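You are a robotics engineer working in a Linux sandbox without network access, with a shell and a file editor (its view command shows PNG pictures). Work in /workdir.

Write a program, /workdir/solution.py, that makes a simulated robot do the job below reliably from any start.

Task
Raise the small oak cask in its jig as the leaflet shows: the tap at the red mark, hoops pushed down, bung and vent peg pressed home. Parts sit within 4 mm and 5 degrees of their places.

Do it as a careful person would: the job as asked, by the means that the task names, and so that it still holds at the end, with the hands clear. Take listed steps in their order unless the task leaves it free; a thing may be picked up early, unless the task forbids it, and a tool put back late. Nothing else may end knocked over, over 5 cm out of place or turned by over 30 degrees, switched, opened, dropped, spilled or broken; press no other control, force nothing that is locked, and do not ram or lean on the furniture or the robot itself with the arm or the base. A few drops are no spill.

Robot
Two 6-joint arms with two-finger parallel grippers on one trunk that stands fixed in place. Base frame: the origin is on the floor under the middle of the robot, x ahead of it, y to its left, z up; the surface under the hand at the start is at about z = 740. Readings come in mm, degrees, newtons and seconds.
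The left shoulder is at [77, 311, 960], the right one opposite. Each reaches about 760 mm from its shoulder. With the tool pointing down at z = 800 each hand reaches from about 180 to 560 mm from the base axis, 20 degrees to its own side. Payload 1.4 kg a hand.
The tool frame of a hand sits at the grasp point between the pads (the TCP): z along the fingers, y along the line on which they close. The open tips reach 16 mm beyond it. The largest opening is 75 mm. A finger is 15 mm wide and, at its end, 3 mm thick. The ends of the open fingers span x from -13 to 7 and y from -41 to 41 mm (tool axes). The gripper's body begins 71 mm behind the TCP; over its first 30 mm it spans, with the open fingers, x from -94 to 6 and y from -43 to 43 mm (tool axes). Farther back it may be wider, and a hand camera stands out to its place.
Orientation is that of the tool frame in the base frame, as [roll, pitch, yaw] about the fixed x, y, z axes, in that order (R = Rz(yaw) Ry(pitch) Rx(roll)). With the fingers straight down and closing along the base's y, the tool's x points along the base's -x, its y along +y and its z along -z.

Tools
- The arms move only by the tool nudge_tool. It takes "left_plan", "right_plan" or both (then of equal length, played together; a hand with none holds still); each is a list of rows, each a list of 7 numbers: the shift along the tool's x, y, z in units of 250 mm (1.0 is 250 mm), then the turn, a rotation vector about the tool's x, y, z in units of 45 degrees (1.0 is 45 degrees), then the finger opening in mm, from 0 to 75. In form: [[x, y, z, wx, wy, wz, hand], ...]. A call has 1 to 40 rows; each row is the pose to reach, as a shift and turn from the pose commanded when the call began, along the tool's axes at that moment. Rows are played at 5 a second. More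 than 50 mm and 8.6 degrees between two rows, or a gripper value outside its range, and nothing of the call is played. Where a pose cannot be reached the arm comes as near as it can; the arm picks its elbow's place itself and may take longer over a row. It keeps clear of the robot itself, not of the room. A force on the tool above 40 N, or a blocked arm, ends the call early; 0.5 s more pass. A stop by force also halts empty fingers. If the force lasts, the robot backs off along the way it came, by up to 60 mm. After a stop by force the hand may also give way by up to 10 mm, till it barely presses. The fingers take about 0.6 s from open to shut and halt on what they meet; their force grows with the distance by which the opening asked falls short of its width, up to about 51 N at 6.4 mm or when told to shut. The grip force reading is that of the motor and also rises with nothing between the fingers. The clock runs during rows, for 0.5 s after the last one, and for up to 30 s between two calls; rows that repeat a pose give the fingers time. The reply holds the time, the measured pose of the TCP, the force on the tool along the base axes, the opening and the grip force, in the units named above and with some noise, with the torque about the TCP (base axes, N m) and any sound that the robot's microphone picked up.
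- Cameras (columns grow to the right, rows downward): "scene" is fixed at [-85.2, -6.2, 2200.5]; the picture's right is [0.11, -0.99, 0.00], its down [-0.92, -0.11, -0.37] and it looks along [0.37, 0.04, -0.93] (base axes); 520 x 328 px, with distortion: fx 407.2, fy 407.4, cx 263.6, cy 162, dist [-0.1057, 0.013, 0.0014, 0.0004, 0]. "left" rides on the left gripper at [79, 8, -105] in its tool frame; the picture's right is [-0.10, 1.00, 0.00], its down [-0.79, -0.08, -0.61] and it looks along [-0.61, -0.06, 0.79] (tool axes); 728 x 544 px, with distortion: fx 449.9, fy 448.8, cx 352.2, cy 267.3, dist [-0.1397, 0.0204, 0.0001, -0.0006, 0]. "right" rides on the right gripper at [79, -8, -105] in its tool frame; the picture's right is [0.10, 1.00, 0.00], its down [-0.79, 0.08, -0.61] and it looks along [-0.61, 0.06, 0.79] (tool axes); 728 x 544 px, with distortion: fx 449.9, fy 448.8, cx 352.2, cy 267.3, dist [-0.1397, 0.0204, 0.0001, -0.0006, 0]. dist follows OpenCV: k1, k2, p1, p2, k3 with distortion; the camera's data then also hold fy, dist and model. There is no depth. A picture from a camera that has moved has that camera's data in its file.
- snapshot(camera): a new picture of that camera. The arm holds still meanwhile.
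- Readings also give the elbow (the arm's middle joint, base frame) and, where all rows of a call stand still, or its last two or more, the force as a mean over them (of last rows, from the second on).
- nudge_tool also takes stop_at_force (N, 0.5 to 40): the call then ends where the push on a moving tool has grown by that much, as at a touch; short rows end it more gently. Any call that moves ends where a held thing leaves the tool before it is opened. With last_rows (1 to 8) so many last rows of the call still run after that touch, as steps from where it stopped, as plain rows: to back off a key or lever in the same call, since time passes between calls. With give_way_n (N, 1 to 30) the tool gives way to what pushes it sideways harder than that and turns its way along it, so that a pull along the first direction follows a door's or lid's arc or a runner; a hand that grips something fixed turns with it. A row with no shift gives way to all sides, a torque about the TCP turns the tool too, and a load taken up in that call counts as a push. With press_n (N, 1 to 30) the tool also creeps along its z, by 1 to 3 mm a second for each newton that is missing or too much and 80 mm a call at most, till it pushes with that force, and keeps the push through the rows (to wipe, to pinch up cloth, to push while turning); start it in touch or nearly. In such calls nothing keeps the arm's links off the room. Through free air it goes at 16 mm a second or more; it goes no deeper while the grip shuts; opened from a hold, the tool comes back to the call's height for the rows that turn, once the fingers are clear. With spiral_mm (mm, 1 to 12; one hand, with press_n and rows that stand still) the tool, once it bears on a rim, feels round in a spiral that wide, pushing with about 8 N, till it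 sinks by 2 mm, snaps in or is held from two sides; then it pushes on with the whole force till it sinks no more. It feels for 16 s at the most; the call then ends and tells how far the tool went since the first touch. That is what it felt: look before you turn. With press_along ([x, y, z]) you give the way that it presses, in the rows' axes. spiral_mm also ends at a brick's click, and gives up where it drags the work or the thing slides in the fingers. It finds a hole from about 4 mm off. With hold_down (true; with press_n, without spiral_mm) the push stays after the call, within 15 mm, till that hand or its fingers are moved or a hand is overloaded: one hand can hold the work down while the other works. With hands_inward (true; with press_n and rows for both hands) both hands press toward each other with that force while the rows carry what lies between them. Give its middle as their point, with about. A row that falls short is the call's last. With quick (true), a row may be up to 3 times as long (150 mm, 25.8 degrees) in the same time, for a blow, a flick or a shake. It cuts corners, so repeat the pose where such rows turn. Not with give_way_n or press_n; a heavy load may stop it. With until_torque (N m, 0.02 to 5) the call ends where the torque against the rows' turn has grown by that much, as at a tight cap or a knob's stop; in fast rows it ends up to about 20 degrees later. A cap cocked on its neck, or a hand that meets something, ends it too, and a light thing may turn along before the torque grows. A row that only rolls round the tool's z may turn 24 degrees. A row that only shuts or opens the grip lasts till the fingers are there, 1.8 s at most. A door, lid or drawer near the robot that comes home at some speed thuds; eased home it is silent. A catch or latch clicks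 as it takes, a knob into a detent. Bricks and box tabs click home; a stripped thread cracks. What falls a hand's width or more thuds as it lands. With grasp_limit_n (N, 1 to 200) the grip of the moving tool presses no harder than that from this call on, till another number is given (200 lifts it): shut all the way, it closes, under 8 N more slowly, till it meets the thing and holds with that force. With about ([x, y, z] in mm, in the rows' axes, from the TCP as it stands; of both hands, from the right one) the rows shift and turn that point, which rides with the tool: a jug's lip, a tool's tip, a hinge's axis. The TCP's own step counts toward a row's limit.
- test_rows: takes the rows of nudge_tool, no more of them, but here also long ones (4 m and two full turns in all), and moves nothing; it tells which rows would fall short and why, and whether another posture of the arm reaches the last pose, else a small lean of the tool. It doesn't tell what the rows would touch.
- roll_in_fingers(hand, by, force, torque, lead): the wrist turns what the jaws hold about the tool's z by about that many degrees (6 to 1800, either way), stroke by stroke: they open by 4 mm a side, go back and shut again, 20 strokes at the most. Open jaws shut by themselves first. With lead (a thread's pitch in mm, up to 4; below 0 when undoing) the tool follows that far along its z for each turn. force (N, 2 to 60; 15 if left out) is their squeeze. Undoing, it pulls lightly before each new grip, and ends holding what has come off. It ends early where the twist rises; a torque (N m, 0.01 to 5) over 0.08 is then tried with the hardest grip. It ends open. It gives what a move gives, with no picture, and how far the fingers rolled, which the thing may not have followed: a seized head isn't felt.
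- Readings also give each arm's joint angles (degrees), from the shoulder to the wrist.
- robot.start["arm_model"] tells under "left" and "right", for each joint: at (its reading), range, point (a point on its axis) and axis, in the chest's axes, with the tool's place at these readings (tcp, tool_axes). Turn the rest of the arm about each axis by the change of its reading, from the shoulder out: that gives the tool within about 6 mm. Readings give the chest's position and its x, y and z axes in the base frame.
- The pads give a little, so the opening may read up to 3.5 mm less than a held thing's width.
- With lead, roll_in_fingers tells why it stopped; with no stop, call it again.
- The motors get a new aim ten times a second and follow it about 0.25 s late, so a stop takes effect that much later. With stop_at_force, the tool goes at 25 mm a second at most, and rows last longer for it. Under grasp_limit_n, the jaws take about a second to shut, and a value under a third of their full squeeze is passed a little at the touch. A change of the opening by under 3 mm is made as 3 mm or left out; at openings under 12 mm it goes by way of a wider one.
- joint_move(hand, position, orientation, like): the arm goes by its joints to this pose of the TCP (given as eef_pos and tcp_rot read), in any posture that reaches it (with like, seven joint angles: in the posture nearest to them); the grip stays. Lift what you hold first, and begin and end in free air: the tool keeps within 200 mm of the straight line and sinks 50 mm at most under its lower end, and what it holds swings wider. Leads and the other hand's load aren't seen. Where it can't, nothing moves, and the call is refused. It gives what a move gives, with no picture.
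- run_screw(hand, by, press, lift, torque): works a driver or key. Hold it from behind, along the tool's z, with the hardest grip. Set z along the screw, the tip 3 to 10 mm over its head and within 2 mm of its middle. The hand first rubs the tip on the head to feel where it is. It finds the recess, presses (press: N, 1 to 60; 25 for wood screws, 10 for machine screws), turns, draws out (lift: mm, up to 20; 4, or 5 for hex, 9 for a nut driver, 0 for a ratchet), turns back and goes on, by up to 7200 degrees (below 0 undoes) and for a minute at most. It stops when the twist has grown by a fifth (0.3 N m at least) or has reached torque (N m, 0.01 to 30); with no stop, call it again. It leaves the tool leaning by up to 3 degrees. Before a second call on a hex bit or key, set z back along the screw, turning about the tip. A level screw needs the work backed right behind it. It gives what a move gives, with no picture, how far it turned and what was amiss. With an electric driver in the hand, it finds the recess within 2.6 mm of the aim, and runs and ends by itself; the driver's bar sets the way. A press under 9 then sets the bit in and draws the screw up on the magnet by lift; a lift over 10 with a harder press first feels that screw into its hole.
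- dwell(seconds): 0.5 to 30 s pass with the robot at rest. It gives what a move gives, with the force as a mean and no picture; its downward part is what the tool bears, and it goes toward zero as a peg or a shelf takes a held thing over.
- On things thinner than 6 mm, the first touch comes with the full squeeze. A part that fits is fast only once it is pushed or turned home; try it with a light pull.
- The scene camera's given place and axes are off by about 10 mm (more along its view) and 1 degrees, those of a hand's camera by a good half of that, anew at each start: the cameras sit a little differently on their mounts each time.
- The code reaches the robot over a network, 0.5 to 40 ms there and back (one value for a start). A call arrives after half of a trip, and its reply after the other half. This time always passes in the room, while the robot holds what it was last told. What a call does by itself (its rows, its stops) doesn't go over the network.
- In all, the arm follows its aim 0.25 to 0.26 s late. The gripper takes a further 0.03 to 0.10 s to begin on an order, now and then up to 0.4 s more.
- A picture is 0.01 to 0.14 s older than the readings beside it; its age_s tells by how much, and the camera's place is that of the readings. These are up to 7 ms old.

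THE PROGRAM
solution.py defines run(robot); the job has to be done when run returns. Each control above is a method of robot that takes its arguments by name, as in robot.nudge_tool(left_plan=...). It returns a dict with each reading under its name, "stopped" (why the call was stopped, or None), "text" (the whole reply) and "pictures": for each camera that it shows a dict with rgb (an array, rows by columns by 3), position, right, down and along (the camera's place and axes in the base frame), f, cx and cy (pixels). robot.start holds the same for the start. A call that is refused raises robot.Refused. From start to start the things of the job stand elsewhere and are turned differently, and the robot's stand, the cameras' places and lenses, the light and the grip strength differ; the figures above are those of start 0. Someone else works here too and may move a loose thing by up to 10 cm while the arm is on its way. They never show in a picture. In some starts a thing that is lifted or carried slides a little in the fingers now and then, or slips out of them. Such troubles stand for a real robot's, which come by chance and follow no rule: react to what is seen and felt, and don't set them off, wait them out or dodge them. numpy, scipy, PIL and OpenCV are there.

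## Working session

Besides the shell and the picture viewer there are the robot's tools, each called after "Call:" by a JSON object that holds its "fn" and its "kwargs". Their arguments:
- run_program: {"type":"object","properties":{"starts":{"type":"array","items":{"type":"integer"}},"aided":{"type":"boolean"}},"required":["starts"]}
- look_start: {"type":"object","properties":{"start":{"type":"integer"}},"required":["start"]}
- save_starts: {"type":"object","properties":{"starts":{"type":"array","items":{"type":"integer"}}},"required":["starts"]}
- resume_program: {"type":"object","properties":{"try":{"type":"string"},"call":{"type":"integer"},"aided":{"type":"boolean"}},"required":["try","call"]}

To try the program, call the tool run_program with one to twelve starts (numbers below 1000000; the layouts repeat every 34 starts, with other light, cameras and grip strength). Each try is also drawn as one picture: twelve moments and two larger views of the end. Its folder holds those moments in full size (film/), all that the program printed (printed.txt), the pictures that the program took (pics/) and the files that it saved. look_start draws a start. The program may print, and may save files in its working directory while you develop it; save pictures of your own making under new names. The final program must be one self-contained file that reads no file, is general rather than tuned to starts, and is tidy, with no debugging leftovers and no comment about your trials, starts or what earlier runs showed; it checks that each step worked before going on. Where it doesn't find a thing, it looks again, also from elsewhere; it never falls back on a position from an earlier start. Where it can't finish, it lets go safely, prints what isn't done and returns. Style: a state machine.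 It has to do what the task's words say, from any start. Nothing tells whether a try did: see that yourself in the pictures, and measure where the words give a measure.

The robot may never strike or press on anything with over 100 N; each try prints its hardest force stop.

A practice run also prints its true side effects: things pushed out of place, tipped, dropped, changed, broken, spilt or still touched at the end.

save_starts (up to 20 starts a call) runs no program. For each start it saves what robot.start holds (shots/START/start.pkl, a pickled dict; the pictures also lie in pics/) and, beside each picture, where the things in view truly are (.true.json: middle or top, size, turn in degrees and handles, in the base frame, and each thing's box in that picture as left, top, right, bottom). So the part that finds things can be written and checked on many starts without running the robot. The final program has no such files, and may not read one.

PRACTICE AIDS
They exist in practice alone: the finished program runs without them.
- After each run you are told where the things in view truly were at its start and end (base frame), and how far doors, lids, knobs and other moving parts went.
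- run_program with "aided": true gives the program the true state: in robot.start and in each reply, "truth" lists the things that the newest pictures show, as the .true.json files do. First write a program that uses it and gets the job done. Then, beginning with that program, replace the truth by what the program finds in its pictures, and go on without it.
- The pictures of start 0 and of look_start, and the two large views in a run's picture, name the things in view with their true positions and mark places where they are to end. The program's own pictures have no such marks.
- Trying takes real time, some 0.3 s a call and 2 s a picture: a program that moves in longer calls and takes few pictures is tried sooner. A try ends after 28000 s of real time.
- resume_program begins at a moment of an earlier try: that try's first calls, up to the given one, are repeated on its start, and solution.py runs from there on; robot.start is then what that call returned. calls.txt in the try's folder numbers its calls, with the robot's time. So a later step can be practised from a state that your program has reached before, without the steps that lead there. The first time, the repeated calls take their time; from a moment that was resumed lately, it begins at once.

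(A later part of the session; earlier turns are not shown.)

```bash
cd /workdir/dev; cat src/10_geom.py src/20_kin.py src/30_shape.py
```

```text
"""Raises the oak cask in its jig.

Lengths are mm and angles degrees unless a name says otherwise; poses are 4x4 matrices.
The file has five layers: geometry, arm models, shapes and vision, motion, and the job's state machine.
"""
import itertools
from contextlib import contextmanager
from functools import lru_cache
from types import SimpleNamespace

import cv2
import numpy as np
from scipy import ndimage
from scipy.sparse.csgraph import dijkstra
from scipy.spatial import ConvexHull
from scipy.spatial.distance import cdist
from scipy.spatial.transform import Rotation

HANDS = ("left", "right")
TABLE = 740.0
UP = np.array([0.0, 0.0, 1.0])


class Trouble(Exception):
    """A step did not go as intended; the state machine decides what to do about it."""


# ---------------------------------------------------------------- geometry

def norm(v):
    return np.linalg.norm(v, axis=-1)


def unit(v):
    v = np.asarray(v, float)
    return v / np.maximum(norm(v), 1e-12)[..., None]


def wrap(angle, period=360.0):
    return (angle + period / 2) % period - period / 2


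def shift(x, y, z):
    x, y, z = np.broadcast_arrays(x, y, z)
    T = np.zeros(x.shape + (4, 4)) + np.eye(4)
    T[..., 0, 3], T[..., 1, 3], T[..., 2, 3] = x, y, z
    return T


def turn(axis, angle):
    """Rotation about the x, y or z axis (0, 1, 2); the angle may be an array."""
    angle = np.radians(angle)
    i, j = (axis + 1) % 3, (axis + 2) % 3
    T = np.zeros(np.shape(angle) + (4, 4)) + np.eye(4)
    T[..., i, i] = T[..., j, j] = np.cos(angle)
    T[..., j, i] = np.sin(angle)
    T[..., i, j] = -np.sin(angle)
    return T


def pose(R, p):
    T = np.eye(4)
    T[:3, :3], T[:3, 3] = R, p
    return T


def inv(T):
    out = np.zeros_like(T)
    out[..., :3, :3] = np.swapaxes(T[..., :3, :3], -1, -2)
    out[..., :3, 3:] = -out[..., :3, :3] @ T[..., :3, 3:]
    out[..., 3, 3] = 1
    return out


def apply(T, points):
    """Points moved by one pose or by a stack of poses."""
    moved = np.asarray(points, float) @ np.swapaxes(T[..., :3, :3], -1, -2)
    return moved + (T[:3, 3] if T.ndim == 2 else T[..., None, :3, 3])


def twist(x):
    """Pose from a shift and a rotation vector (six numbers, or rows of six)."""
    x = np.asarray(x, float)
    T = shift(x[..., 0], x[..., 1], x[..., 2])
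    T[..., :3, :3] = Rotation.from_rotvec(np.radians(x[..., 3:])).as_matrix()
    return T


def untwist(T):
    return np.concatenate([T[..., :3, 3], np.degrees(Rotation.from_matrix(T[..., :3, :3]).as_rotvec())], -1)


def between(A, B, steps):
    """Poses on the straight way from A (left out) to B."""
    return A @ twist(np.arange(1, steps + 1)[:, None] / steps * untwist(inv(A) @ B))


def heading(v):
    return np.degrees(np.arctan2(v[..., 1], v[..., 0]))


def tilt(T):
    return np.degrees(np.arccos(np.clip(T[..., 2, 2], -1, 1)))


def on_table(x, y, yaw=0.0, z=0.0):
    return shift(x, y, TABLE + z) @ turn(2, yaw)


def ring(radius, z, count, phase=0.0):
    a = np.radians(phase) + np.arange(count) * 2 * np.pi / count
    return np.c_[radius * np.cos(a), radius * np.sin(a), np.full(count, float(z))]


def grid(*axes):
    return [g.ravel() for g in np.meshgrid(*[np.asarray(a, float) for a in axes], indexing="ij")]


DOWN = turn(1, 180.0)


# ---------------------------------------------------------------- arm models

class Kinematics:
    """One arm as its readings see it. Joints: base, shoulder, elbow, wrist pitch, wrist yaw, roll."""

    def __init__(self, start, hand):
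        model = start["arm_model"][hand]
        real = [0, 1, 3, 4, 5, 6]
        point = np.array(model["point"])[real] + start["chest position"]
        axis = unit(np.array(model["axis"])[real])
        tool = pose(np.array(model["tool_axes"]).T, np.add(model["tcp"], start["chest position"]))
        wrist = point[5] + axis[5] * ((point[4] - point[5]) @ axis[5])
        self.base = np.r_[point[0, :2], point[1, 2]]
        self.offset = norm(point[1] - self.base)
        self.links = norm(np.diff([point[1], point[2], point[3], wrist], axis=0))
        self.wrist = apply(inv(tool), wrist)
        self.limits = np.array([[-170.0, 170.0]] * 6)
        q = self.solve(tool)[0]
        sense = np.sign((self.forward(q)[2] * axis).sum(1))[:, None]
        travel = np.array(model["range"])[real] - np.array(model["at"])[real, None]
        self.limits = np.sort(q[:, None] + sense * travel, axis=1)

    def forward(self, q):
        """Tool pose, and a point and an axis for each joint; q may hold many postures."""
        q = np.asarray(q, float)
        T = shift(*self.base) @ turn(2, q[..., 0])
        frames = [T]
        for k, step in enumerate([(self.offset, 0, 0), (0, 0, self.links[0]), (0, 0, self.links[1])]):
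            T = T @ shift(*step) @ turn(1, q[..., k + 1])
            frames.append(T)
        T = T @ shift(0, 0, self.links[2]) @ turn(0, q[..., 4])
        frames += [T, T]
        points = np.stack([F[..., :3, 3] for F in frames], -2)
        axes = np.stack([F[..., :3, k] for F, k in zip(frames, (2, 1, 1, 1, 0, 2))], -2)
        return T @ turn(2, q[..., 5]) @ shift(*-self.wrist), points, axes

    def tool(self, q):
        return self.forward(q)[0]

    def jacobian(self, q):
        """Tool velocity (mm) and turn (rad) for one radian of each joint."""
        T, points, axes = self.forward(q)
        return np.r_[np.cross(axes, T[:3, 3] - points).T, axes.T]

    def solve(self, T):
        """Joint angles for tool poses, and how many degrees they keep from the nearest limit."""
        d = T[..., :3, :3] @ self.wrist + T[..., :3, 3] - self.base
        base = heading(d)
        R = turn(2, -base) @ T
        pitch = np.degrees(np.arctan2(R[..., 0, 2], R[..., 2, 2])) % 360
        yaw = -np.degrees(np.arcsin(np.clip(R[..., 1, 2], -1, 1)))
        roll = np.degrees(np.arctan2(R[..., 1, 0], R[..., 1, 1]))
        upper, fore, hand = self.links
        out = norm(d[..., :2]) - self.offset - hand * np.sin(np.radians(pitch))
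        up = d[..., 2] - hand * np.cos(np.radians(pitch))
        cosine = (out ** 2 + up ** 2 - upper ** 2 - fore ** 2) / (2 * upper * fore)
        elbow = np.arccos(np.clip(cosine, -1, 1))
        shoulder = np.arctan2(out, up) - np.arctan2(fore * np.sin(elbow), upper + fore * np.cos(elbow))
        shoulder, elbow = np.degrees(shoulder), np.degrees(elbow)
        q = np.stack([base, shoulder, elbow, pitch - shoulder - elbow, yaw, roll], -1)
        room = np.minimum(self.room(q), np.where(cosine < 1, elbow - 12, -12 - 100 * (cosine - 1)))
        return q, room

    def room(self, q):
        return np.minimum(q - self.limits[:, 0], self.limits[:, 1] - q).min(-1)


def nominal_mount(hand):
    """The hand camera's place in the tool frame as it is meant to be."""
    side = 1 if hand == "left" else -1
    axes = np.c_[[-0.0975 * side, 0.9952, 0], [-0.7873, -0.0771 * side, -0.6122], [-0.6093, -0.0597 * side, 0.7907]]
    return pose(Rotation.from_matrix(axes).as_matrix(), [79.2, 7.8 * side, -105.0])


class Calibration:
    """Where the tool and its camera truly are for given readings.

    The unknowns are joint offsets, the camera's mount, the arm's base and the sag of four joints
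    under the weight of the hand. They are found from sightings of the fingers and of the jig.
    """

    MEAN = np.r_[np.zeros(18), 0.0, 0.0, 0.45, 0.3]
    SIGMA = np.r_[1, 1.5, 1.5, 1.5, 1.5, 2, 3.3, 3.3, 6.5, 0.33, 0.33, 0.33, 6, 6, 6, 1.2, 1.2, 1.2, 0.25, 0.25, 0.4, 0.4]

    def __init__(self, kinematics, hand):
        self.kinematics, self.nominal = kinematics, nominal_mount(hand)
        self.values, self.sightings, self.mounts = self.MEAN.copy(), [], []
        self.covariance = np.diag(self.SIGMA ** 2)

    def mount(self, values=None):
        return self.nominal @ twist((self.values if values is None else values)[..., 6:12])

    def _base(self, values):
        return shift(*self.kinematics.base) @ twist(values[..., 12:18]) @ shift(*-self.kinematics.base)

    def _bend(self, q, values):
        T, points, axes = self.kinematics.forward(q)
        mass = T[..., :3, :3] @ [-40.0, 0.0, -120.0] + T[..., :3, 3]
        torque = -0.011 * np.cross(axes, mass[..., None, :] - points)[..., 2]
        zero = 0 * values[..., :1]
        return values[..., :6] + torque * np.concatenate([zero, values[..., 18:], zero], -1)

    def tool(self, q, values=None):
        values = self.values if values is None else values
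        return self._base(values) @ self.kinematics.tool(q + self._bend(q, values))

    def solve(self, T):
        """Readings at which the tool is at T, and how many degrees they keep from the nearest limit."""
        true, room = self.kinematics.solve(inv(self._base(self.values)) @ T)
        q = true - self._bend(true - self._bend(true, self.values), self.values)
        return q, np.minimum(self.kinematics.room(q), np.minimum(room + 4, q[..., 2] - 12))

    def doubt(self, q):
        """One sigma of the camera's pose at q, in the camera's frame."""
        trials = self.values + np.linalg.cholesky(self.covariance).T
        return np.sqrt((untwist(inv(self.tool(q) @ self.mount()) @ self.tool(q, trials) @ self.mount(trials)) ** 2).sum(0))

    def update(self, jig, jig_sigma):
        """Refits the unknowns, with the jig free to move on the table by jig_sigma; returns the jig's pose."""
        sigma = np.r_[self.SIGMA, jig_sigma]
        state = np.r_[(self.values - self.MEAN) / self.SIGMA, 0, 0, 0]
        for _ in range(6):
            trials = (state + np.r_[np.zeros((1, 25)), 1e-4 * np.eye(25)]) * sigma
            values = trials[:, :22] + self.MEAN
            jigs = jig @ shift(trials[:, 22], trials[:, 23], 0) @ turn(2, trials[:, 24])
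            errors = [(untwist(inv(seen) @ self.mount(values)), weight) for seen, weight in self.mounts]
            errors += [(untwist(inv(jigs @ seen) @ self.tool(q, values) @ self.mount(values)), weight)
                       for q, seen, weight in self.sightings]
            errors = [error @ weight for error, weight in errors]
            errors = np.hstack([np.zeros((26, 0))] + [error / (1 + (error[0] ** 2).sum() / 20) ** 0.5 for error in errors])
            J = (errors[1:] - errors[0]).T * 1e4
            covariance = np.linalg.inv(J.T @ J + np.eye(25))
            state = state - covariance @ (J.T @ errors[0] + state)
        self.values = self.MEAN + state[:22] * self.SIGMA
        self.covariance = covariance[:22, :22] * np.outer(self.SIGMA, self.SIGMA)
        self.misfit = np.sqrt((errors[0].reshape(-1, 6) ** 2).mean(1))
        x, y, yaw = state[22:] * jig_sigma
        return jig @ shift(x, y, 0) @ turn(2, yaw)


def weight_of(covariance, floor):
    return np.linalg.cholesky(np.linalg.inv(covariance + np.diag(np.square(floor))))


# ---------------------------------------------------------------- shapes

# Log colour of an upright face against the table top: lightness, red over green, green over blue.
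MATERIALS = {
    "table": (-0.4, 0, 0), "jig": (-0.25, -0.53, -0.12), "mark": (-0.15, 0.96, -0.03), "lid": (0.18, 0.03, 0.22),
    "pine": (0.18, -0.03, 0.12), "oak": (0.08, 0.1, 0.32), "brass": (-0.35, 0.0, 0.62), "iron": (-0.15, -0.16, -0.17),
    "copper": (-0.5, 0.36, 0.42), "rubber": (-0.12, 0.68, 0.31), "hand": (-0.45, -0.19, -0.19), "unknown": (0.7, -0.25, -0.2),
}
KIND = {name: k for k, name in enumerate(MATERIALS)}
TO_TONES = np.array([[1 / 3, 1, 0], [1 / 3, -1, 1], [1 / 3, 0, -1]])
TONES = np.array(list(MATERIALS.values()))
COLOURS = TONES @ np.linalg.inv(TO_TONES)
TOP_LIGHT = 0.4
WOODS = [KIND["lid"], KIND["pine"]]


class Shape:
    """A rigid thing made of convex blocks and of tubes along z. It serves sight and collision alike."""

    def __init__(self, spacing=7.0):
        self.spacing = spacing
        self.planes, self.kinds, self.tubes = np.zeros((0, 16, 4)), [], []
        self.edges = np.zeros((0, 4, 3))
        self.corners = np.zeros((0, 3))

    def _cover(self, points):
        self.corners = np.r_[self.corners, points]
        low, high = self.corners.min(0), self.corners.max(0)
        self.middle, self.half = (low + high) / 2, (high - low) / 2

    def line(self, a, b, left=UP, right=-UP):
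        """An edge from a to b between faces with the given normals."""
        count = int(norm(b - a) / self.spacing + 0.7)
        points = a + (b - a) * (np.arange(count)[:, None] + 0.5) / max(count, 1)
        rows = np.stack(np.broadcast_arrays(points, unit(b - a), left, right), 1)
        self.edges = np.r_[self.edges, rows]

    def block(self, corners, material, edges=True):
        corners = np.asarray(corners, float)
        hull = ConvexHull(corners)
        faces = hull.equations
        same = np.abs(faces[:, None] - faces).max(-1) < 1e-4
        first = np.unique(same.argmax(1))
        self.planes = np.r_[self.planes, faces[np.resize(first, 16)][None]]
        self.kinds.append(KIND[material])
        self._cover(corners)
        for i, k in itertools.product(range(len(faces) if edges else 0), range(3)):
            j = hull.neighbors[i, k]
            if i < j and not same[i, j]:
                self.line(*corners[np.delete(hull.simplices[i], k)], faces[i, :3], faces[j, :3])
        return self

    def prism(self, outline, z0, z1, material, edges=True):
        return self.block([(p[0], p[1], z) for p in outline for z in (z0, z1)], material, edges)

    def box(self, x0, x1, y0, y1, z0, z1, material, edges=True):
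        return self.prism([(x0, y0), (x1, y0), (x1, y1), (x0, y1)], z0, z1, material, edges)

    def tube(self, inner, outer, z0, z1, material):
        self.tubes.append((inner, outer, z0, z1, KIND[material]))
        for (radius, side), (z, lid) in itertools.product(((outer, 1), (inner, -1)), ((z1, 1), (z0, -1))):
            if radius:
                out = ring(1, 0, max(12, int(2 * np.pi * radius / self.spacing)), 1.0)
                rows = np.broadcast_arrays(out * radius + UP * z, np.cross(UP, out), out * side, UP * lid)
                self.edges = np.r_[self.edges, np.stack(rows, 1)]
        self._cover(np.r_[ring(outer, z0, 24), ring(outer, z1, 24)])
        return self

    @lru_cache(None)
    def skin(self):
        """Some seventy points spread over the edges."""
        points = self.edges[:, 0]
        chosen, far = [0], np.full(len(points), np.inf)
        while len(chosen) < min(70, len(points)):
            far = np.minimum(far, norm(points - points[chosen[-1]]))
            chosen.append(far.argmax())
        return points[chosen]

    def outline(self, eye):
        """Points and directions of the edges that can show from the eye."""
        point, along, left, right = self.edges.transpose(1, 0, 2)
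        a, b = [((eye - point) * face).sum(1) > 0 for face in (left, right)]
        keep = (a != b) | (a & ((left * right).sum(1) < 0.8))
        points, directions = [point[keep]], [along[keep]]
        for _, outer, z0, z1, _ in self.tubes:
            if norm(eye[:2]) > 1.5 * outer:
                half = np.arccos(outer / norm(eye[:2]))
                count = int((z1 - z0) / self.spacing + 0.7)
                a, z = grid(np.radians(heading(eye)) + [-half, half], z0 + (z1 - z0) * (np.arange(count) + 0.5) / max(count, 1))
                points.append(np.c_[outer * np.cos(a), outer * np.sin(a), z])
                directions.append(np.tile(UP, (len(z), 1)))
        return np.concatenate(points), np.concatenate(directions)

    def cast(self, eye, rays):
        """Depth, material and surface normal where rays from the eye first meet the shape."""
        depth, kind, normal = np.full(len(rays), np.inf), np.zeros(len(rays), int), np.zeros((len(rays), 3))
        rays = np.where(np.abs(rays) < 1e-9, 1e-9, rays)
        ends = (self.middle - eye + np.multiply.outer([-1, 1], self.half)[:, None]) / rays
        near = np.flatnonzero(np.maximum(ends.min(0).max(1), 0) < ends.max(0).min(1))
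        rays = rays[near]

        def note(t, material, facing):
            closer = (t > 0) & (t < depth[near])
            at = near[closer]
            depth[at], kind[at], normal[at] = t[closer], material, facing[closer]

        for planes, material in zip(self.planes, self.kinds) if len(near) else ():
            rate = rays @ planes[:, :3].T
            t = -(planes[:, :3] @ eye + planes[:, 3]) / np.where(np.abs(rate) < 1e-12, 1e-12, rate)
            entry = np.where(rate < 0, t, -np.inf)
            first = entry.max(1)
            note(np.where(first < np.where(rate < 0, np.inf, t).min(1), first, -1), material, planes[entry.argmax(1), :3])
        for inner, outer, z0, z1, material in self.tubes if len(near) else ():
            flat = (rays[:, :2] ** 2).sum(1)
            mid = -(rays[:, :2] @ eye[:2]) / flat
            miss = ((eye[:2] + rays[:, :2] * mid[:, None]) ** 2).sum(1)
            wide, narrow = [np.sqrt(np.maximum(r * r - miss, 0) / flat) for r in (outer, inner)]
            lids = np.sort((np.array([z0, z1]) - eye[2]) / rays[:, 2:], axis=1)
            for a, b, side in ((mid - wide, mid - narrow, 1), (mid + narrow, mid + wide, -1)):
                t = np.maximum(a, lids[:, 0])
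                wall = side * unit((eye + rays * t[:, None]) * [1, 1, 0])
                facing = np.where((t > a)[:, None], -np.sign(rays[:, 2:]) * UP, wall)
                note(np.where(t < np.minimum(b, lids[:, 1]), t, -1), material, facing)
        return depth, kind, normal

    def distance(self, points, radii):
        """Gap between spheres and the shape; never overestimated."""
        beyond = np.abs(points - self.middle) - self.half
        gap = norm(np.maximum(beyond, 0)) - radii
        near = np.flatnonzero(gap < 25)
        if len(near):
            p = points[near]
            parts = [np.full(len(p), np.inf)]
            if len(self.planes):
                parts.append((np.tensordot(p, self.planes[..., :3], (1, 2)) + self.planes[..., 3]).max(2).min(1))
            for inner, outer, z0, z1, _ in self.tubes:
                r = norm(p[:, :2])
                side = np.maximum(r - outer, inner - r if inner else -outer)
                height = np.maximum(p[:, 2] - z1, z0 - p[:, 2])
                parts.append(np.hypot(np.maximum(side, 0), np.maximum(height, 0)) + np.minimum(np.maximum(side, height), 0))
            exact = np.min(parts, 0) - radii[near]
            gap[near] = np.where(beyond[near].max(1) > 0, np.maximum(exact, gap[near]), exact)
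        return gap


class Body:
    """A shape at a pose in the room."""

    def __init__(self, name, shape, at):
        self.name, self.shape, self.pose = name, shape, at
```

```bash
cd /workdir/dev; cat src/35_parts.py src/36_parts.py src/40_sight.py
```

```text
FINGER_FRONT = np.array([[6.3, 1.6, 15.8], [6.4, 4.06, 5.0], [6.7, 7.0, -12.9], [6.0, 18.3, -37.5], [8.0, 23.7, -57.0]])
FINGER_BACK = np.array([[-3.9, -0.3, 15.8], [-14.15, -0.3, 5.0], [-30.0, 0.6, -12.9], [-46.5, 0.8, -37.5], [-80.0, 0.6, -57.0]])


@lru_cache(60)
def hand_shape(width):
    """The gripper in its tool frame at an opening; only the finger edges that are known well are marked."""
    shape = Shape(3.0)
    for side in (1, -1):
        front, back = [(line + [0, width / 2, 0]) * [1, side, 1] for line in (FINGER_FRONT, FINGER_BACK)]
        inner, outer = front.copy(), back.copy()
        inner[:, 1] = side * width / 2
        outer[:, 1] += side * np.array([1.9, 3.5, 4.5, 8.0, 20.0])
        for k in range(4):
            shape.block(np.concatenate([line[k:k + 2] for line in (front, back, inner, outer)]), "hand", False)
            shape.line(front[k], front[k + 1])
            if k < 3 and width > 45:
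                shape.line(back[k], back[k + 1])
        shape.line(front[0], inner[0] - [0, side * 0.2, 0])
    shape.box(-96, 8, -45, 45, -86, -57, "unknown", False)
    return shape.box(-80, -10, -35, 35, -240, -86, "unknown", False)


def stave_shape(tap):
    """A stave in the cask's frame: it stands on z = 0 with its round face toward +x."""
    shape, half = Shape(6.0), np.radians(17.8)

    def section(z, outer, inner):
        a = np.linspace(-half, half, 7)
        return np.r_[np.c_[outer * np.cos(a), outer * np.sin(a), np.full(7, z)],
                     [(inner, side * inner * np.tan(half), z) for side in (1, -1)]]

    for run in STAVE_RUNS:
        for lower, upper in zip(run, run[1:]):
            shape.block(np.r_[section(*lower), section(*upper)], "oak")
    angles = np.linspace(-half, half, 5)
    for pair in zip(angles, angles[1:]):
        shape.block([(r * np.cos(a), r * np.sin(a), z) for a in pair for r, z in STAVE_RIM], "oak")
    return shape.box(64, 96, -14, 14, 28, 58, "unknown", False) if tap else shape


STAVE_RUNS = [[(0, 62.3, 53), (21, 62.3, 53)], [(21, 65, 53), (42, 68, 55.5), (62, 69.8, 58.5), (90, 69.3, 58.5)],
              [(90, 67.8, 58.5), (107, 67, 56), (130, 64.3, 53.5)], [(130, 62.3, 53.5), (141, 62.3, 53)]]
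STAVE_RIM = [(62.3, 141), (62.3, 147), (61, 150), (57, 150), (57, 141)]
STAVE, TAP_STAVE = stave_shape(False), stave_shape(True)
JIG = (Shape().box(-95, 90, -90, 90, 0, 14, "jig").tube(68.2, 75.2, 13, 22, "jig")
       .prism(ring(55.4, 0, 10, 18), 13, 28, "jig").prism([(-93.7, -12.3), (-93.7, 12.3), (-76.5, 0)], 14.7, 15, "mark"))
IRON = Shape().tube(62.7, 64.7, 0, 20, "iron")
COPPER = Shape().tube(67.8, 69.3, 0, 16, "copper")
BOTTOM = Shape().prism(ring(55.1, 0, 10), 0, 8.3, "lid").box(-40, 40, -8, 8, 1, 22, "lid")
HEAD = Shape(6.0).tube(10.3, 55.7, 0, 8, "lid").tube(10.3, 18.8, 1, 21, "lid")
BUNG = Shape(3.0).tube(4.1, 14.6, 13, 28, "rubber").tube(4.1, 10, 0, 13.5, "rubber")
PEG = Shape(2.5).tube(0, 6, 13, 36.5, "pine").tube(0, 4, 0, 13.5, "pine")
RACK = Shape().box(-135.5, 135.5, -27, 37.1, 0, 26.2, "pine")
TRAY = Shape(5.0).box(-50, 50, -22, 22, 0, 19.4, "pine")
SOCKETS = [shift(52 * k, 1, 6) @ turn(2, -90) @ shift(-61, 0, 0) for k in range(-2, 3)]
TRAY_SEATS = {"bung": shift(-25.5, 0, 7), "peg": shift(24, 0, 7)}


# ---------------------------------------------------------------- sight

class View:
    """One picture, and the pose of the camera that took it."""

    def __init__(self, picture, at, hand=None):
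        self.rgb = picture["rgb"]
        self.pose, self.hand = at, hand
        self.focal = np.array([picture["f"], picture.get("fy", picture["f"])], np.float32)
        self.centre = np.array([picture["cx"], picture["cy"]], np.float32)
        self.lens = [float(k) for k in picture.get("dist", [0] * 5)]
        self.size = np.array([self.rgb.shape[1], self.rgb.shape[0] * (0.79 if hand else 1)])
        self.covered = np.zeros(self.rgb.shape[:2], np.uint8)

    @lru_cache(8)
    def light(self):
        """The picture in linear light, and its logarithm."""
        linear = cv2.GaussianBlur(cv2.LUT(self.rgb, np.float32(np.linspace(0, 1, 256) ** 2.2)), (0, 0), 0.7)
        return linear, cv2.log(255 * cv2.pow(linear, 1 / 2.2) + 8)

    def cover(self, hand):
        """Marks the pixels that the fingers hide."""
        for corners in hand.shape.corners[:64].reshape(8, 8, 3):
            cv2.fillConvexPoly(self.covered, cv2.convexHull(self.project(apply(hand.pose, corners)).astype(np.int32)), 1)
        self.covered = cv2.dilate(self.covered, np.ones((9, 9), np.uint8))

    def pixels(self, points):
        """Where points given in the camera's frame appear."""
        depth = np.maximum(points[..., 2], 1.0)
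        x, y = points[..., 0] / depth, points[..., 1] / depth
        r = np.minimum(x * x + y * y, 2.0)
        k1, k2, p1, p2, k3 = self.lens
        gain = 1 + r * (k1 + r * (k2 + r * k3))
        bent = [x * gain + 2 * p1 * x * y + p2 * (r + 2 * x * x), y * gain + p1 * (r + 2 * y * y) + 2 * p2 * x * y]
        return np.stack(bent, -1) * self.focal + self.centre

    def project(self, points):
        return self.pixels(apply(inv(self.pose), points))

    def inside(self, pixels, border=5):
        return ((pixels > border) & (pixels < self.size - border)).all(-1)

    @lru_cache(40)
    def materials(self):
        """How likely each material is at each pixel (0 to 255); a hand camera's picture is halved for this."""
        tones = self.light()[1] @ TO_TONES.astype(np.float32)
        pixels, shown = self.shows(np.stack(grid(np.arange(230, 740, 9), np.arange(-480, 560, 9), [TABLE]), -1))
        bare = sample(tones, pixels[None, shown if shown.sum() > 50 else slice(None)])[0]
        common = np.median(bare, 0)
        for _ in range(3):
            common = np.median(bare[np.argsort(norm((bare - common) * [0.2, 1, 1]))[:len(bare) // 2]], 0)
        tones = (cv2.pyrDown(tones) if self.hand else tones) - common
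        odds = []
        for kind, tone in enumerate(np.float32(TONES)):
            away = tones - tone
            away[..., 0] -= np.clip(away[..., 0], 0.2 * (kind == KIND["table"]), TOP_LIGHT)
            odds.append(cv2.pow(1 + (away * away) @ np.float32([0.2, 0.055, 0.07]) ** -2 / 6, -5))
        return np.uint8(255 * np.array(odds) / (sum(odds) + 0.003))

    def chance(self, kinds, pixels):
        """How likely it is that the pixels show one of some materials."""
        return sample(self.materials()[kinds].sum(0, np.float32), pixels / (2 if self.hand else 1)) / 255

    def shows(self, points):
        """Pixels of points, and which of them lie in the picture and clear of the fingers."""
        seen = apply(inv(self.pose), points)
        pixels = self.pixels(seen)
        shown = self.inside(pixels) & (norm(seen[..., :2]) < 1.3 * seen[..., 2])
        return pixels, shown & (sample(self.covered, pixels.reshape(-1, pixels.shape[-2], 2)).reshape(shown.shape) == 0)

    @lru_cache(8)
    def slopes(self, blur):
        """Steps of log colour to the right and downward, at a scale of so many pixels."""
        soft = cv2.GaussianBlur(self.light()[1], (0, 0), blur)
        return [cv2.Sobel(soft, -1, dx, 1 - dx, ksize=1, scale=1.25 * np.hypot(blur, 1.5)) for dx in (1, 0)]


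def sample(image, pixels):
    pixels = np.ascontiguousarray(pixels, np.float32)
    return cv2.remap(image, pixels, None, cv2.INTER_LINEAR, borderMode=cv2.BORDER_REPLICATE)


def cast(scene, eye, rays):
    """Depth, material and normal of what each ray meets first, the table included."""
    depth = np.where(rays[:, 2] < -1e-3, (TABLE - eye[2]) / np.minimum(rays[:, 2], -1e-3), 1e4)
    beyond = (np.abs(eye[:2] + rays[:, :2] * depth[:, None] - [510, 80]) > [370, 580]).any(1)
    kind, normal = np.where(beyond, KIND["unknown"], KIND["table"]), np.tile(UP, (len(rays), 1))
    for body in scene:
        R = body.pose[:3, :3]
        t, material, facing = body.shape.cast(apply(inv(body.pose), eye), rays @ R)
        closer = t < depth
        depth[closer], kind[closer], normal[closer] = t[closer], material[closer], facing[closer] @ R.T
    return depth, kind, normal


def expect(view, body, scene, most=420):
    """The edges of a body that should show in a view, each with the colour step to look for."""
    to_camera = inv(view.pose) @ body.pose
    points, along = body.shape.outline(inv(to_camera)[:3, 3])
    seen, along = apply(to_camera, points), along @ to_camera[:3, :3].T
    across = np.cross(unit(seen), along)
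    keep = np.flatnonzero((seen[:, 2] > 40) & view.inside(view.pixels(seen)) & (norm(across) > 0.25))
    keep = keep[np.linspace(0, len(keep) - 1, min(len(keep), 2 * most)).astype(int)]
    points, seen, along, across = points[keep], seen[keep], along[keep], unit(across[keep])
    reach = norm(seen)
    probes = unit(seen) + np.multiply.outer(np.array([0.4, -0.4, 2.2, -2.2]) / view.focal[0], across)
    depth, kind, normal = cast(scene, view.pose[:3, 3], unit(probes).reshape(-1, 3) @ view.pose[:3, :3].T)
    depth, kind, normal = depth.reshape(4, -1), kind.reshape(4, -1), normal.reshape(4, -1, 3)
    shown = np.abs(np.minimum(depth[0], depth[1]) - reach) < 2.5
    differs = (kind[0] != kind[1]) | (np.abs(depth[0] - depth[1]) > 4) | ((normal[0] * normal[1]).sum(1) < 0.8)
    vague = kind == KIND["unknown"]
    clean = (kind[:2] == kind[2:]).all(0) & (depth > reach + np.where(vague, 25, -12)).all(0)
    colour = COLOURS[kind] + TOP_LIGHT * normal[..., 2:]
    step = (colour[0] + colour[2] - colour[1] - colour[3]) / 2
    light = step.mean(1, keepdims=True)
    probe = unit((step - light) / 0.08 ** 2 + light / 0.33 ** 2)
    signed = ((kind[0] != kind[1]) | (np.abs(light[:, 0]) > 0.17)) & ~vague.any(0)
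    probe[~signed] = unit([1, 1, 1])
    pixels = view.pixels(seen)
    tangent = unit(view.pixels(seen + along) - pixels)
    normal = np.c_[-tangent[:, 1], tangent[:, 0]]
    normal *= np.sign(((view.pixels(seen + across) - pixels) * normal).sum(1))[:, None]
    keep = np.flatnonzero(shown & differs & clean)
    keep = keep[np.linspace(0, len(keep) - 1, min(len(keep), most)).astype(int)]
    return SimpleNamespace(
        view=view, body=body, points=points[keep], pixels=pixels[keep], normal=normal[keep], probe=probe[keep],
        size=np.clip((step * probe).sum(1) * signed, 0.25, 0.6)[keep], signed=signed[keep], firm=(kind[0] != kind[1])[keep])


def measure(edges, reach):
    """Adds to expected edges the four likeliest offsets (pixels along their normals) and their strengths."""
    count = len(edges.points)
    steps = np.arange(-reach - 1, reach + 2)
    tangent = edges.normal[:, ::-1] * [-1, 1]
    at = (edges.pixels[:, None, None] + edges.normal[:, None, None] * steps[:, None, None]
          + tangent[:, None, None] * np.linspace(-2.4, 2.4, 5)[:, None]).reshape(count, -1, 2)
    linear, log = [sample(image, at).reshape(count, -1, 5, 3).mean(2) for image in edges.view.light()]
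    response = ((log[:, 2:] - log[:, :-2]) * edges.probe[:, None]).sum(2) / (0.3 * edges.size[:, None])
    response = np.where(edges.signed[:, None], response, np.abs(response))
    peak = np.where((response == ndimage.maximum_filter1d(response, 3, axis=1)) & (response > 0.3), response, 0)
    peak[:, [0, -1]] = 0
    rows, best = np.arange(count)[:, None], np.argsort(-peak, axis=1)[:, :4]
    edges.strength = np.minimum(peak[rows, best], 1) ** 1.5 * np.where(edges.firm, 1, 0.6)[:, None]
    best = np.clip(best, 2, 2 * reach - 2)
    change = (linear[:, 2:] - linear[:, :-2]) / (linear.mean(1, keepdims=True) + 1e-3)
    curve = np.stack([(change[rows, best + k] * change[rows, best]).sum(2) for k in range(-2, 3)], -1)
    top = curve[..., 1:4].argmax(-1) + 1
    a, b, c = [np.take_along_axis(curve, (top + k)[..., None], -1)[..., 0] for k in (-1, 0, 1)]
    edges.offset = best + top - 2 - reach + np.clip(0.5 * (c - a) / np.maximum(2 * b - a - c, 1e-9), -0.7, 0.7)
    return edges


class Loose:
    """Lets the pose of a body or a view vary: by so many mm and degrees (one sigma) in a pivot frame."""

    def __init__(self, thing, sigma, pivot=np.eye(4), riders=()):
        self.thing, self.sigma = thing, np.asarray(sigma, float)
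        self.frame = thing.pose @ pivot
        self.seats = {item: inv(self.frame) @ item.pose for item in (thing, *riders)}
        self.state, self.covariance = np.zeros(6), np.eye(6)

    def poses(self, item, states):
        return self.frame @ twist(states * self.sigma) @ self.seats[item]

    def set(self, state):
        self.state = state
        for item in self.seats:
            item.pose = self.poses(item, state)

    def moves(self, edges):
        return edges.view in self.seats or edges.body in self.seats

    def pixels(self, edges, states):
        camera, body = [self.poses(item, states) if item in self.seats else item.pose for item in (edges.view, edges.body)]
        return edges.view.pixels(apply(inv(camera) @ body, edges.points))


def thin(edges, count):
    """The firmest edges, at most so many."""
    order = np.flatnonzero(edges.firm if edges.firm.sum() > 25 else np.ones_like(edges.firm))
    order = order[np.linspace(0, len(order) - 1, min(len(order), count)).astype(int)]
    return SimpleNamespace(**{k: v[order] if isinstance(v, np.ndarray) else v for k, v in vars(edges).items()})


def agreement(edges, pixels, blur):
    """How well the picture shows the expected steps at each set of pixels, summed over the edges."""
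    right, down = [sample(slope, pixels) for slope in edges.view.slopes(blur)]
    response = ((right * edges.normal[:, :1] + down * edges.normal[:, 1:]) * edges.probe).sum(-1) / edges.size
    response = np.where(edges.signed, response, 0.5 * np.abs(response))
    return (np.clip(response, -0.2, 0.8) * edges.view.inside(pixels, 2)).sum(-1)


def search(loose, expected):
    """Coarse step: draws poses from the prior and closes in on those that suit the pictures best."""
    expected = [thin(e, max(30, 130 // len(expected))) for e in expected]
    rng = np.random.default_rng(0)
    states = np.r_[[loose.state], rng.normal(size=(2500, 6)) * 1.2]
    for blur, spread in ((5.0, 0.3), (3.0, 0.15), (2.0, 0.07), (1.5, 0.0)):
        score = sum(agreement(e, loose.pixels(e, states), blur) for e in expected) - 0.25 * (states ** 2).sum(1)
        best = states[np.argsort(-score)[:30]]
        states = np.r_[best, best[(rng.random(1200) ** 2 * 30).astype(int)] + spread * rng.normal(size=(1200, 6))]
    loose.set(best[0])


def shares(residual, strength, scale):
    weight = strength * np.exp(-0.5 * (residual / scale) ** 2)
    return weight / (weight.sum(1, keepdims=True) + 0.12)


def fit(views, bodies, scene, loose, coarse=()):
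    """Moves the loose things until the edges of the bodies lie on the edges in the pictures.

    scene(view) lists all that the view may show. Returns for each body the share of its edges against other
    materials that were found, their number, and the share found of the fainter edges within it.
    """
    def expected(wanted=lambda view, body: True):
        pairs = [(view, body) for view in views for body in bodies if wanted(view, body)]
        return [e for e in (expect(view, body, scene(view)) for view, body in pairs) if len(e.points) > 3]

    for k, item in enumerate(coarse):
        unsure = [thing for later in coarse[k + 1:] for thing in later.seats]
        edges = expected(lambda view, body: (body in item.seats) != (view in item.seats) and body not in unsure)
        if edges:
            search(item, edges)
    nudges = np.r_[np.zeros((1, 6)), 1e-3 * np.eye(6)]
    size = 6 * len(loose)
    for reach, scales in ((11, (5, 4, 3, 2.5)), (6, (2, 1.5, 1.2, 1.2, 1.2))):
        marks = [measure(e, reach) for e in expected()]
        for scale in scales:
            A, b = np.eye(size), -np.concatenate([np.zeros(0)] + [item.state for item in loose])
            for e in marks:
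                J = np.zeros((len(e.points), size))
                for k, item in enumerate(loose):
                    if item.moves(e):
                        moved = item.pixels(e, item.state + nudges)
                        J[:, 6 * k:6 * k + 6] = 1e3 * ((moved[1:] - moved[0]) * e.normal).sum(-1).T
                now = ((e.view.project(apply(e.body.pose, e.points)) - e.pixels) * e.normal).sum(1)
                residual = e.offset - now[:, None]
                e.found = shares(residual, e.strength, scale)
                weight = e.found / (0.8 * scale ** 2)
                A += (J.T * weight.sum(1)) @ J
                b += J.T @ (weight * residual).sum(1)
            covariance = np.linalg.inv(A)
            for k, item in enumerate(loose):
                part = slice(6 * k, 6 * k + 6)
                item.set(item.state + (1.3 if scale > 1.2 else 1) * covariance[part] @ b)
                item.covariance = covariance[part, part] * np.outer(item.sigma, item.sigma)
    result = {}
    for body in bodies:
        found, firm = np.hstack([np.zeros((2, 0))] + [[e.found.sum(1), e.firm] for e in marks if e.body is body])
        share, faint = [(found * part).sum() / (0.88 * part.sum() + 2) for part in (firm, 1 - firm)]
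        result[body] = SimpleNamespace(share=share, faint=faint, count=int(firm.sum()))
    return result


def mosaic(views, x, y, z, kinds):
    """Maps at height z of how likely some materials are, and of how well each place was seen."""
    points = np.stack(grid(x, y, [TABLE + z]), -1).reshape(len(x), len(y), 3)
    likely, weight = np.zeros((len(kinds), len(x), len(y))), np.full((len(x), len(y)), 1e-3)
    for view in views:
        pixels, shown = view.shows(points)
        steep = shown * unit(view.pose[:3, 3] - points)[..., 2] ** 3
        likely += [steep * view.chance(WOODS if kind in WOODS else [kind], pixels) for kind in kinds]
        weight += steep
    return np.float32(likely / weight), weight


def candidates(views, shape, yaws, middle, reach, count, z=0.0, step=2.5):
    """The likeliest poses of a shape that stands upright at height z, from the colours in the views."""
    x, y = [np.arange(c - r, c + r, step) for c, r in zip(middle, reach)]
    height = 2 * shape.half[2]
    kinds = sorted({*shape.kinds, *(tube[4] for tube in shape.tubes)} - {KIND["unknown"]})
    likely, weight = mosaic(views, x, y, z + shape.middle[2] + 0.1 * height, kinds + [KIND["oak"]])
    hidden = np.float32(np.where(weight < 0.01, 0.35, 0.5 * likely[-1]))
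    size = int((norm(shape.half[:2]) + 0.5 * height + 14) / step)
    down = np.stack(grid(*[np.arange(-size, size + 1) * step] * 2, [-1e4]), -1)
    scores = []
    for yaw in yaws:
        depth, kind, _ = [a.reshape(2 * size + 1, -1) for a in shape.cast(UP * 1e4, unit(apply(turn(2, -yaw), down)))]
        solid = np.isfinite(depth)
        gap = ndimage.distance_transform_edt(~solid) * step
        around = np.minimum(gap / (0.5 * height), 1) * (gap < 0.5 * height + 12)
        score = 0
        for material, alike in zip(kinds, likely):
            on = solid & (kind == material)
            inside, outside = [cv2.filter2D(image, -1, np.float32(part / max(part.sum(), 1)), borderType=cv2.BORDER_CONSTANT)
                               for image, part in ((alike + hidden, on), (alike, around))]
            score = score + (inside - outside) * (1 if on.sum() > 0.1 * solid.sum() else 0.3)
        scores.append(score)
    scores, found = np.array(scores), []
    while len(found) < count and scores.max() > 0.12:
        k, i, j = np.unravel_index(scores.argmax(), scores.shape)
        found.append((on_table(x[i], y[j], yaws[k], z), scores[k, i, j]))
        scores[:, np.hypot(x[:, None] - x[i], y - y[j]) < max(12, 0.6 * shape.half[:2].min())] = 0
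    return found
```

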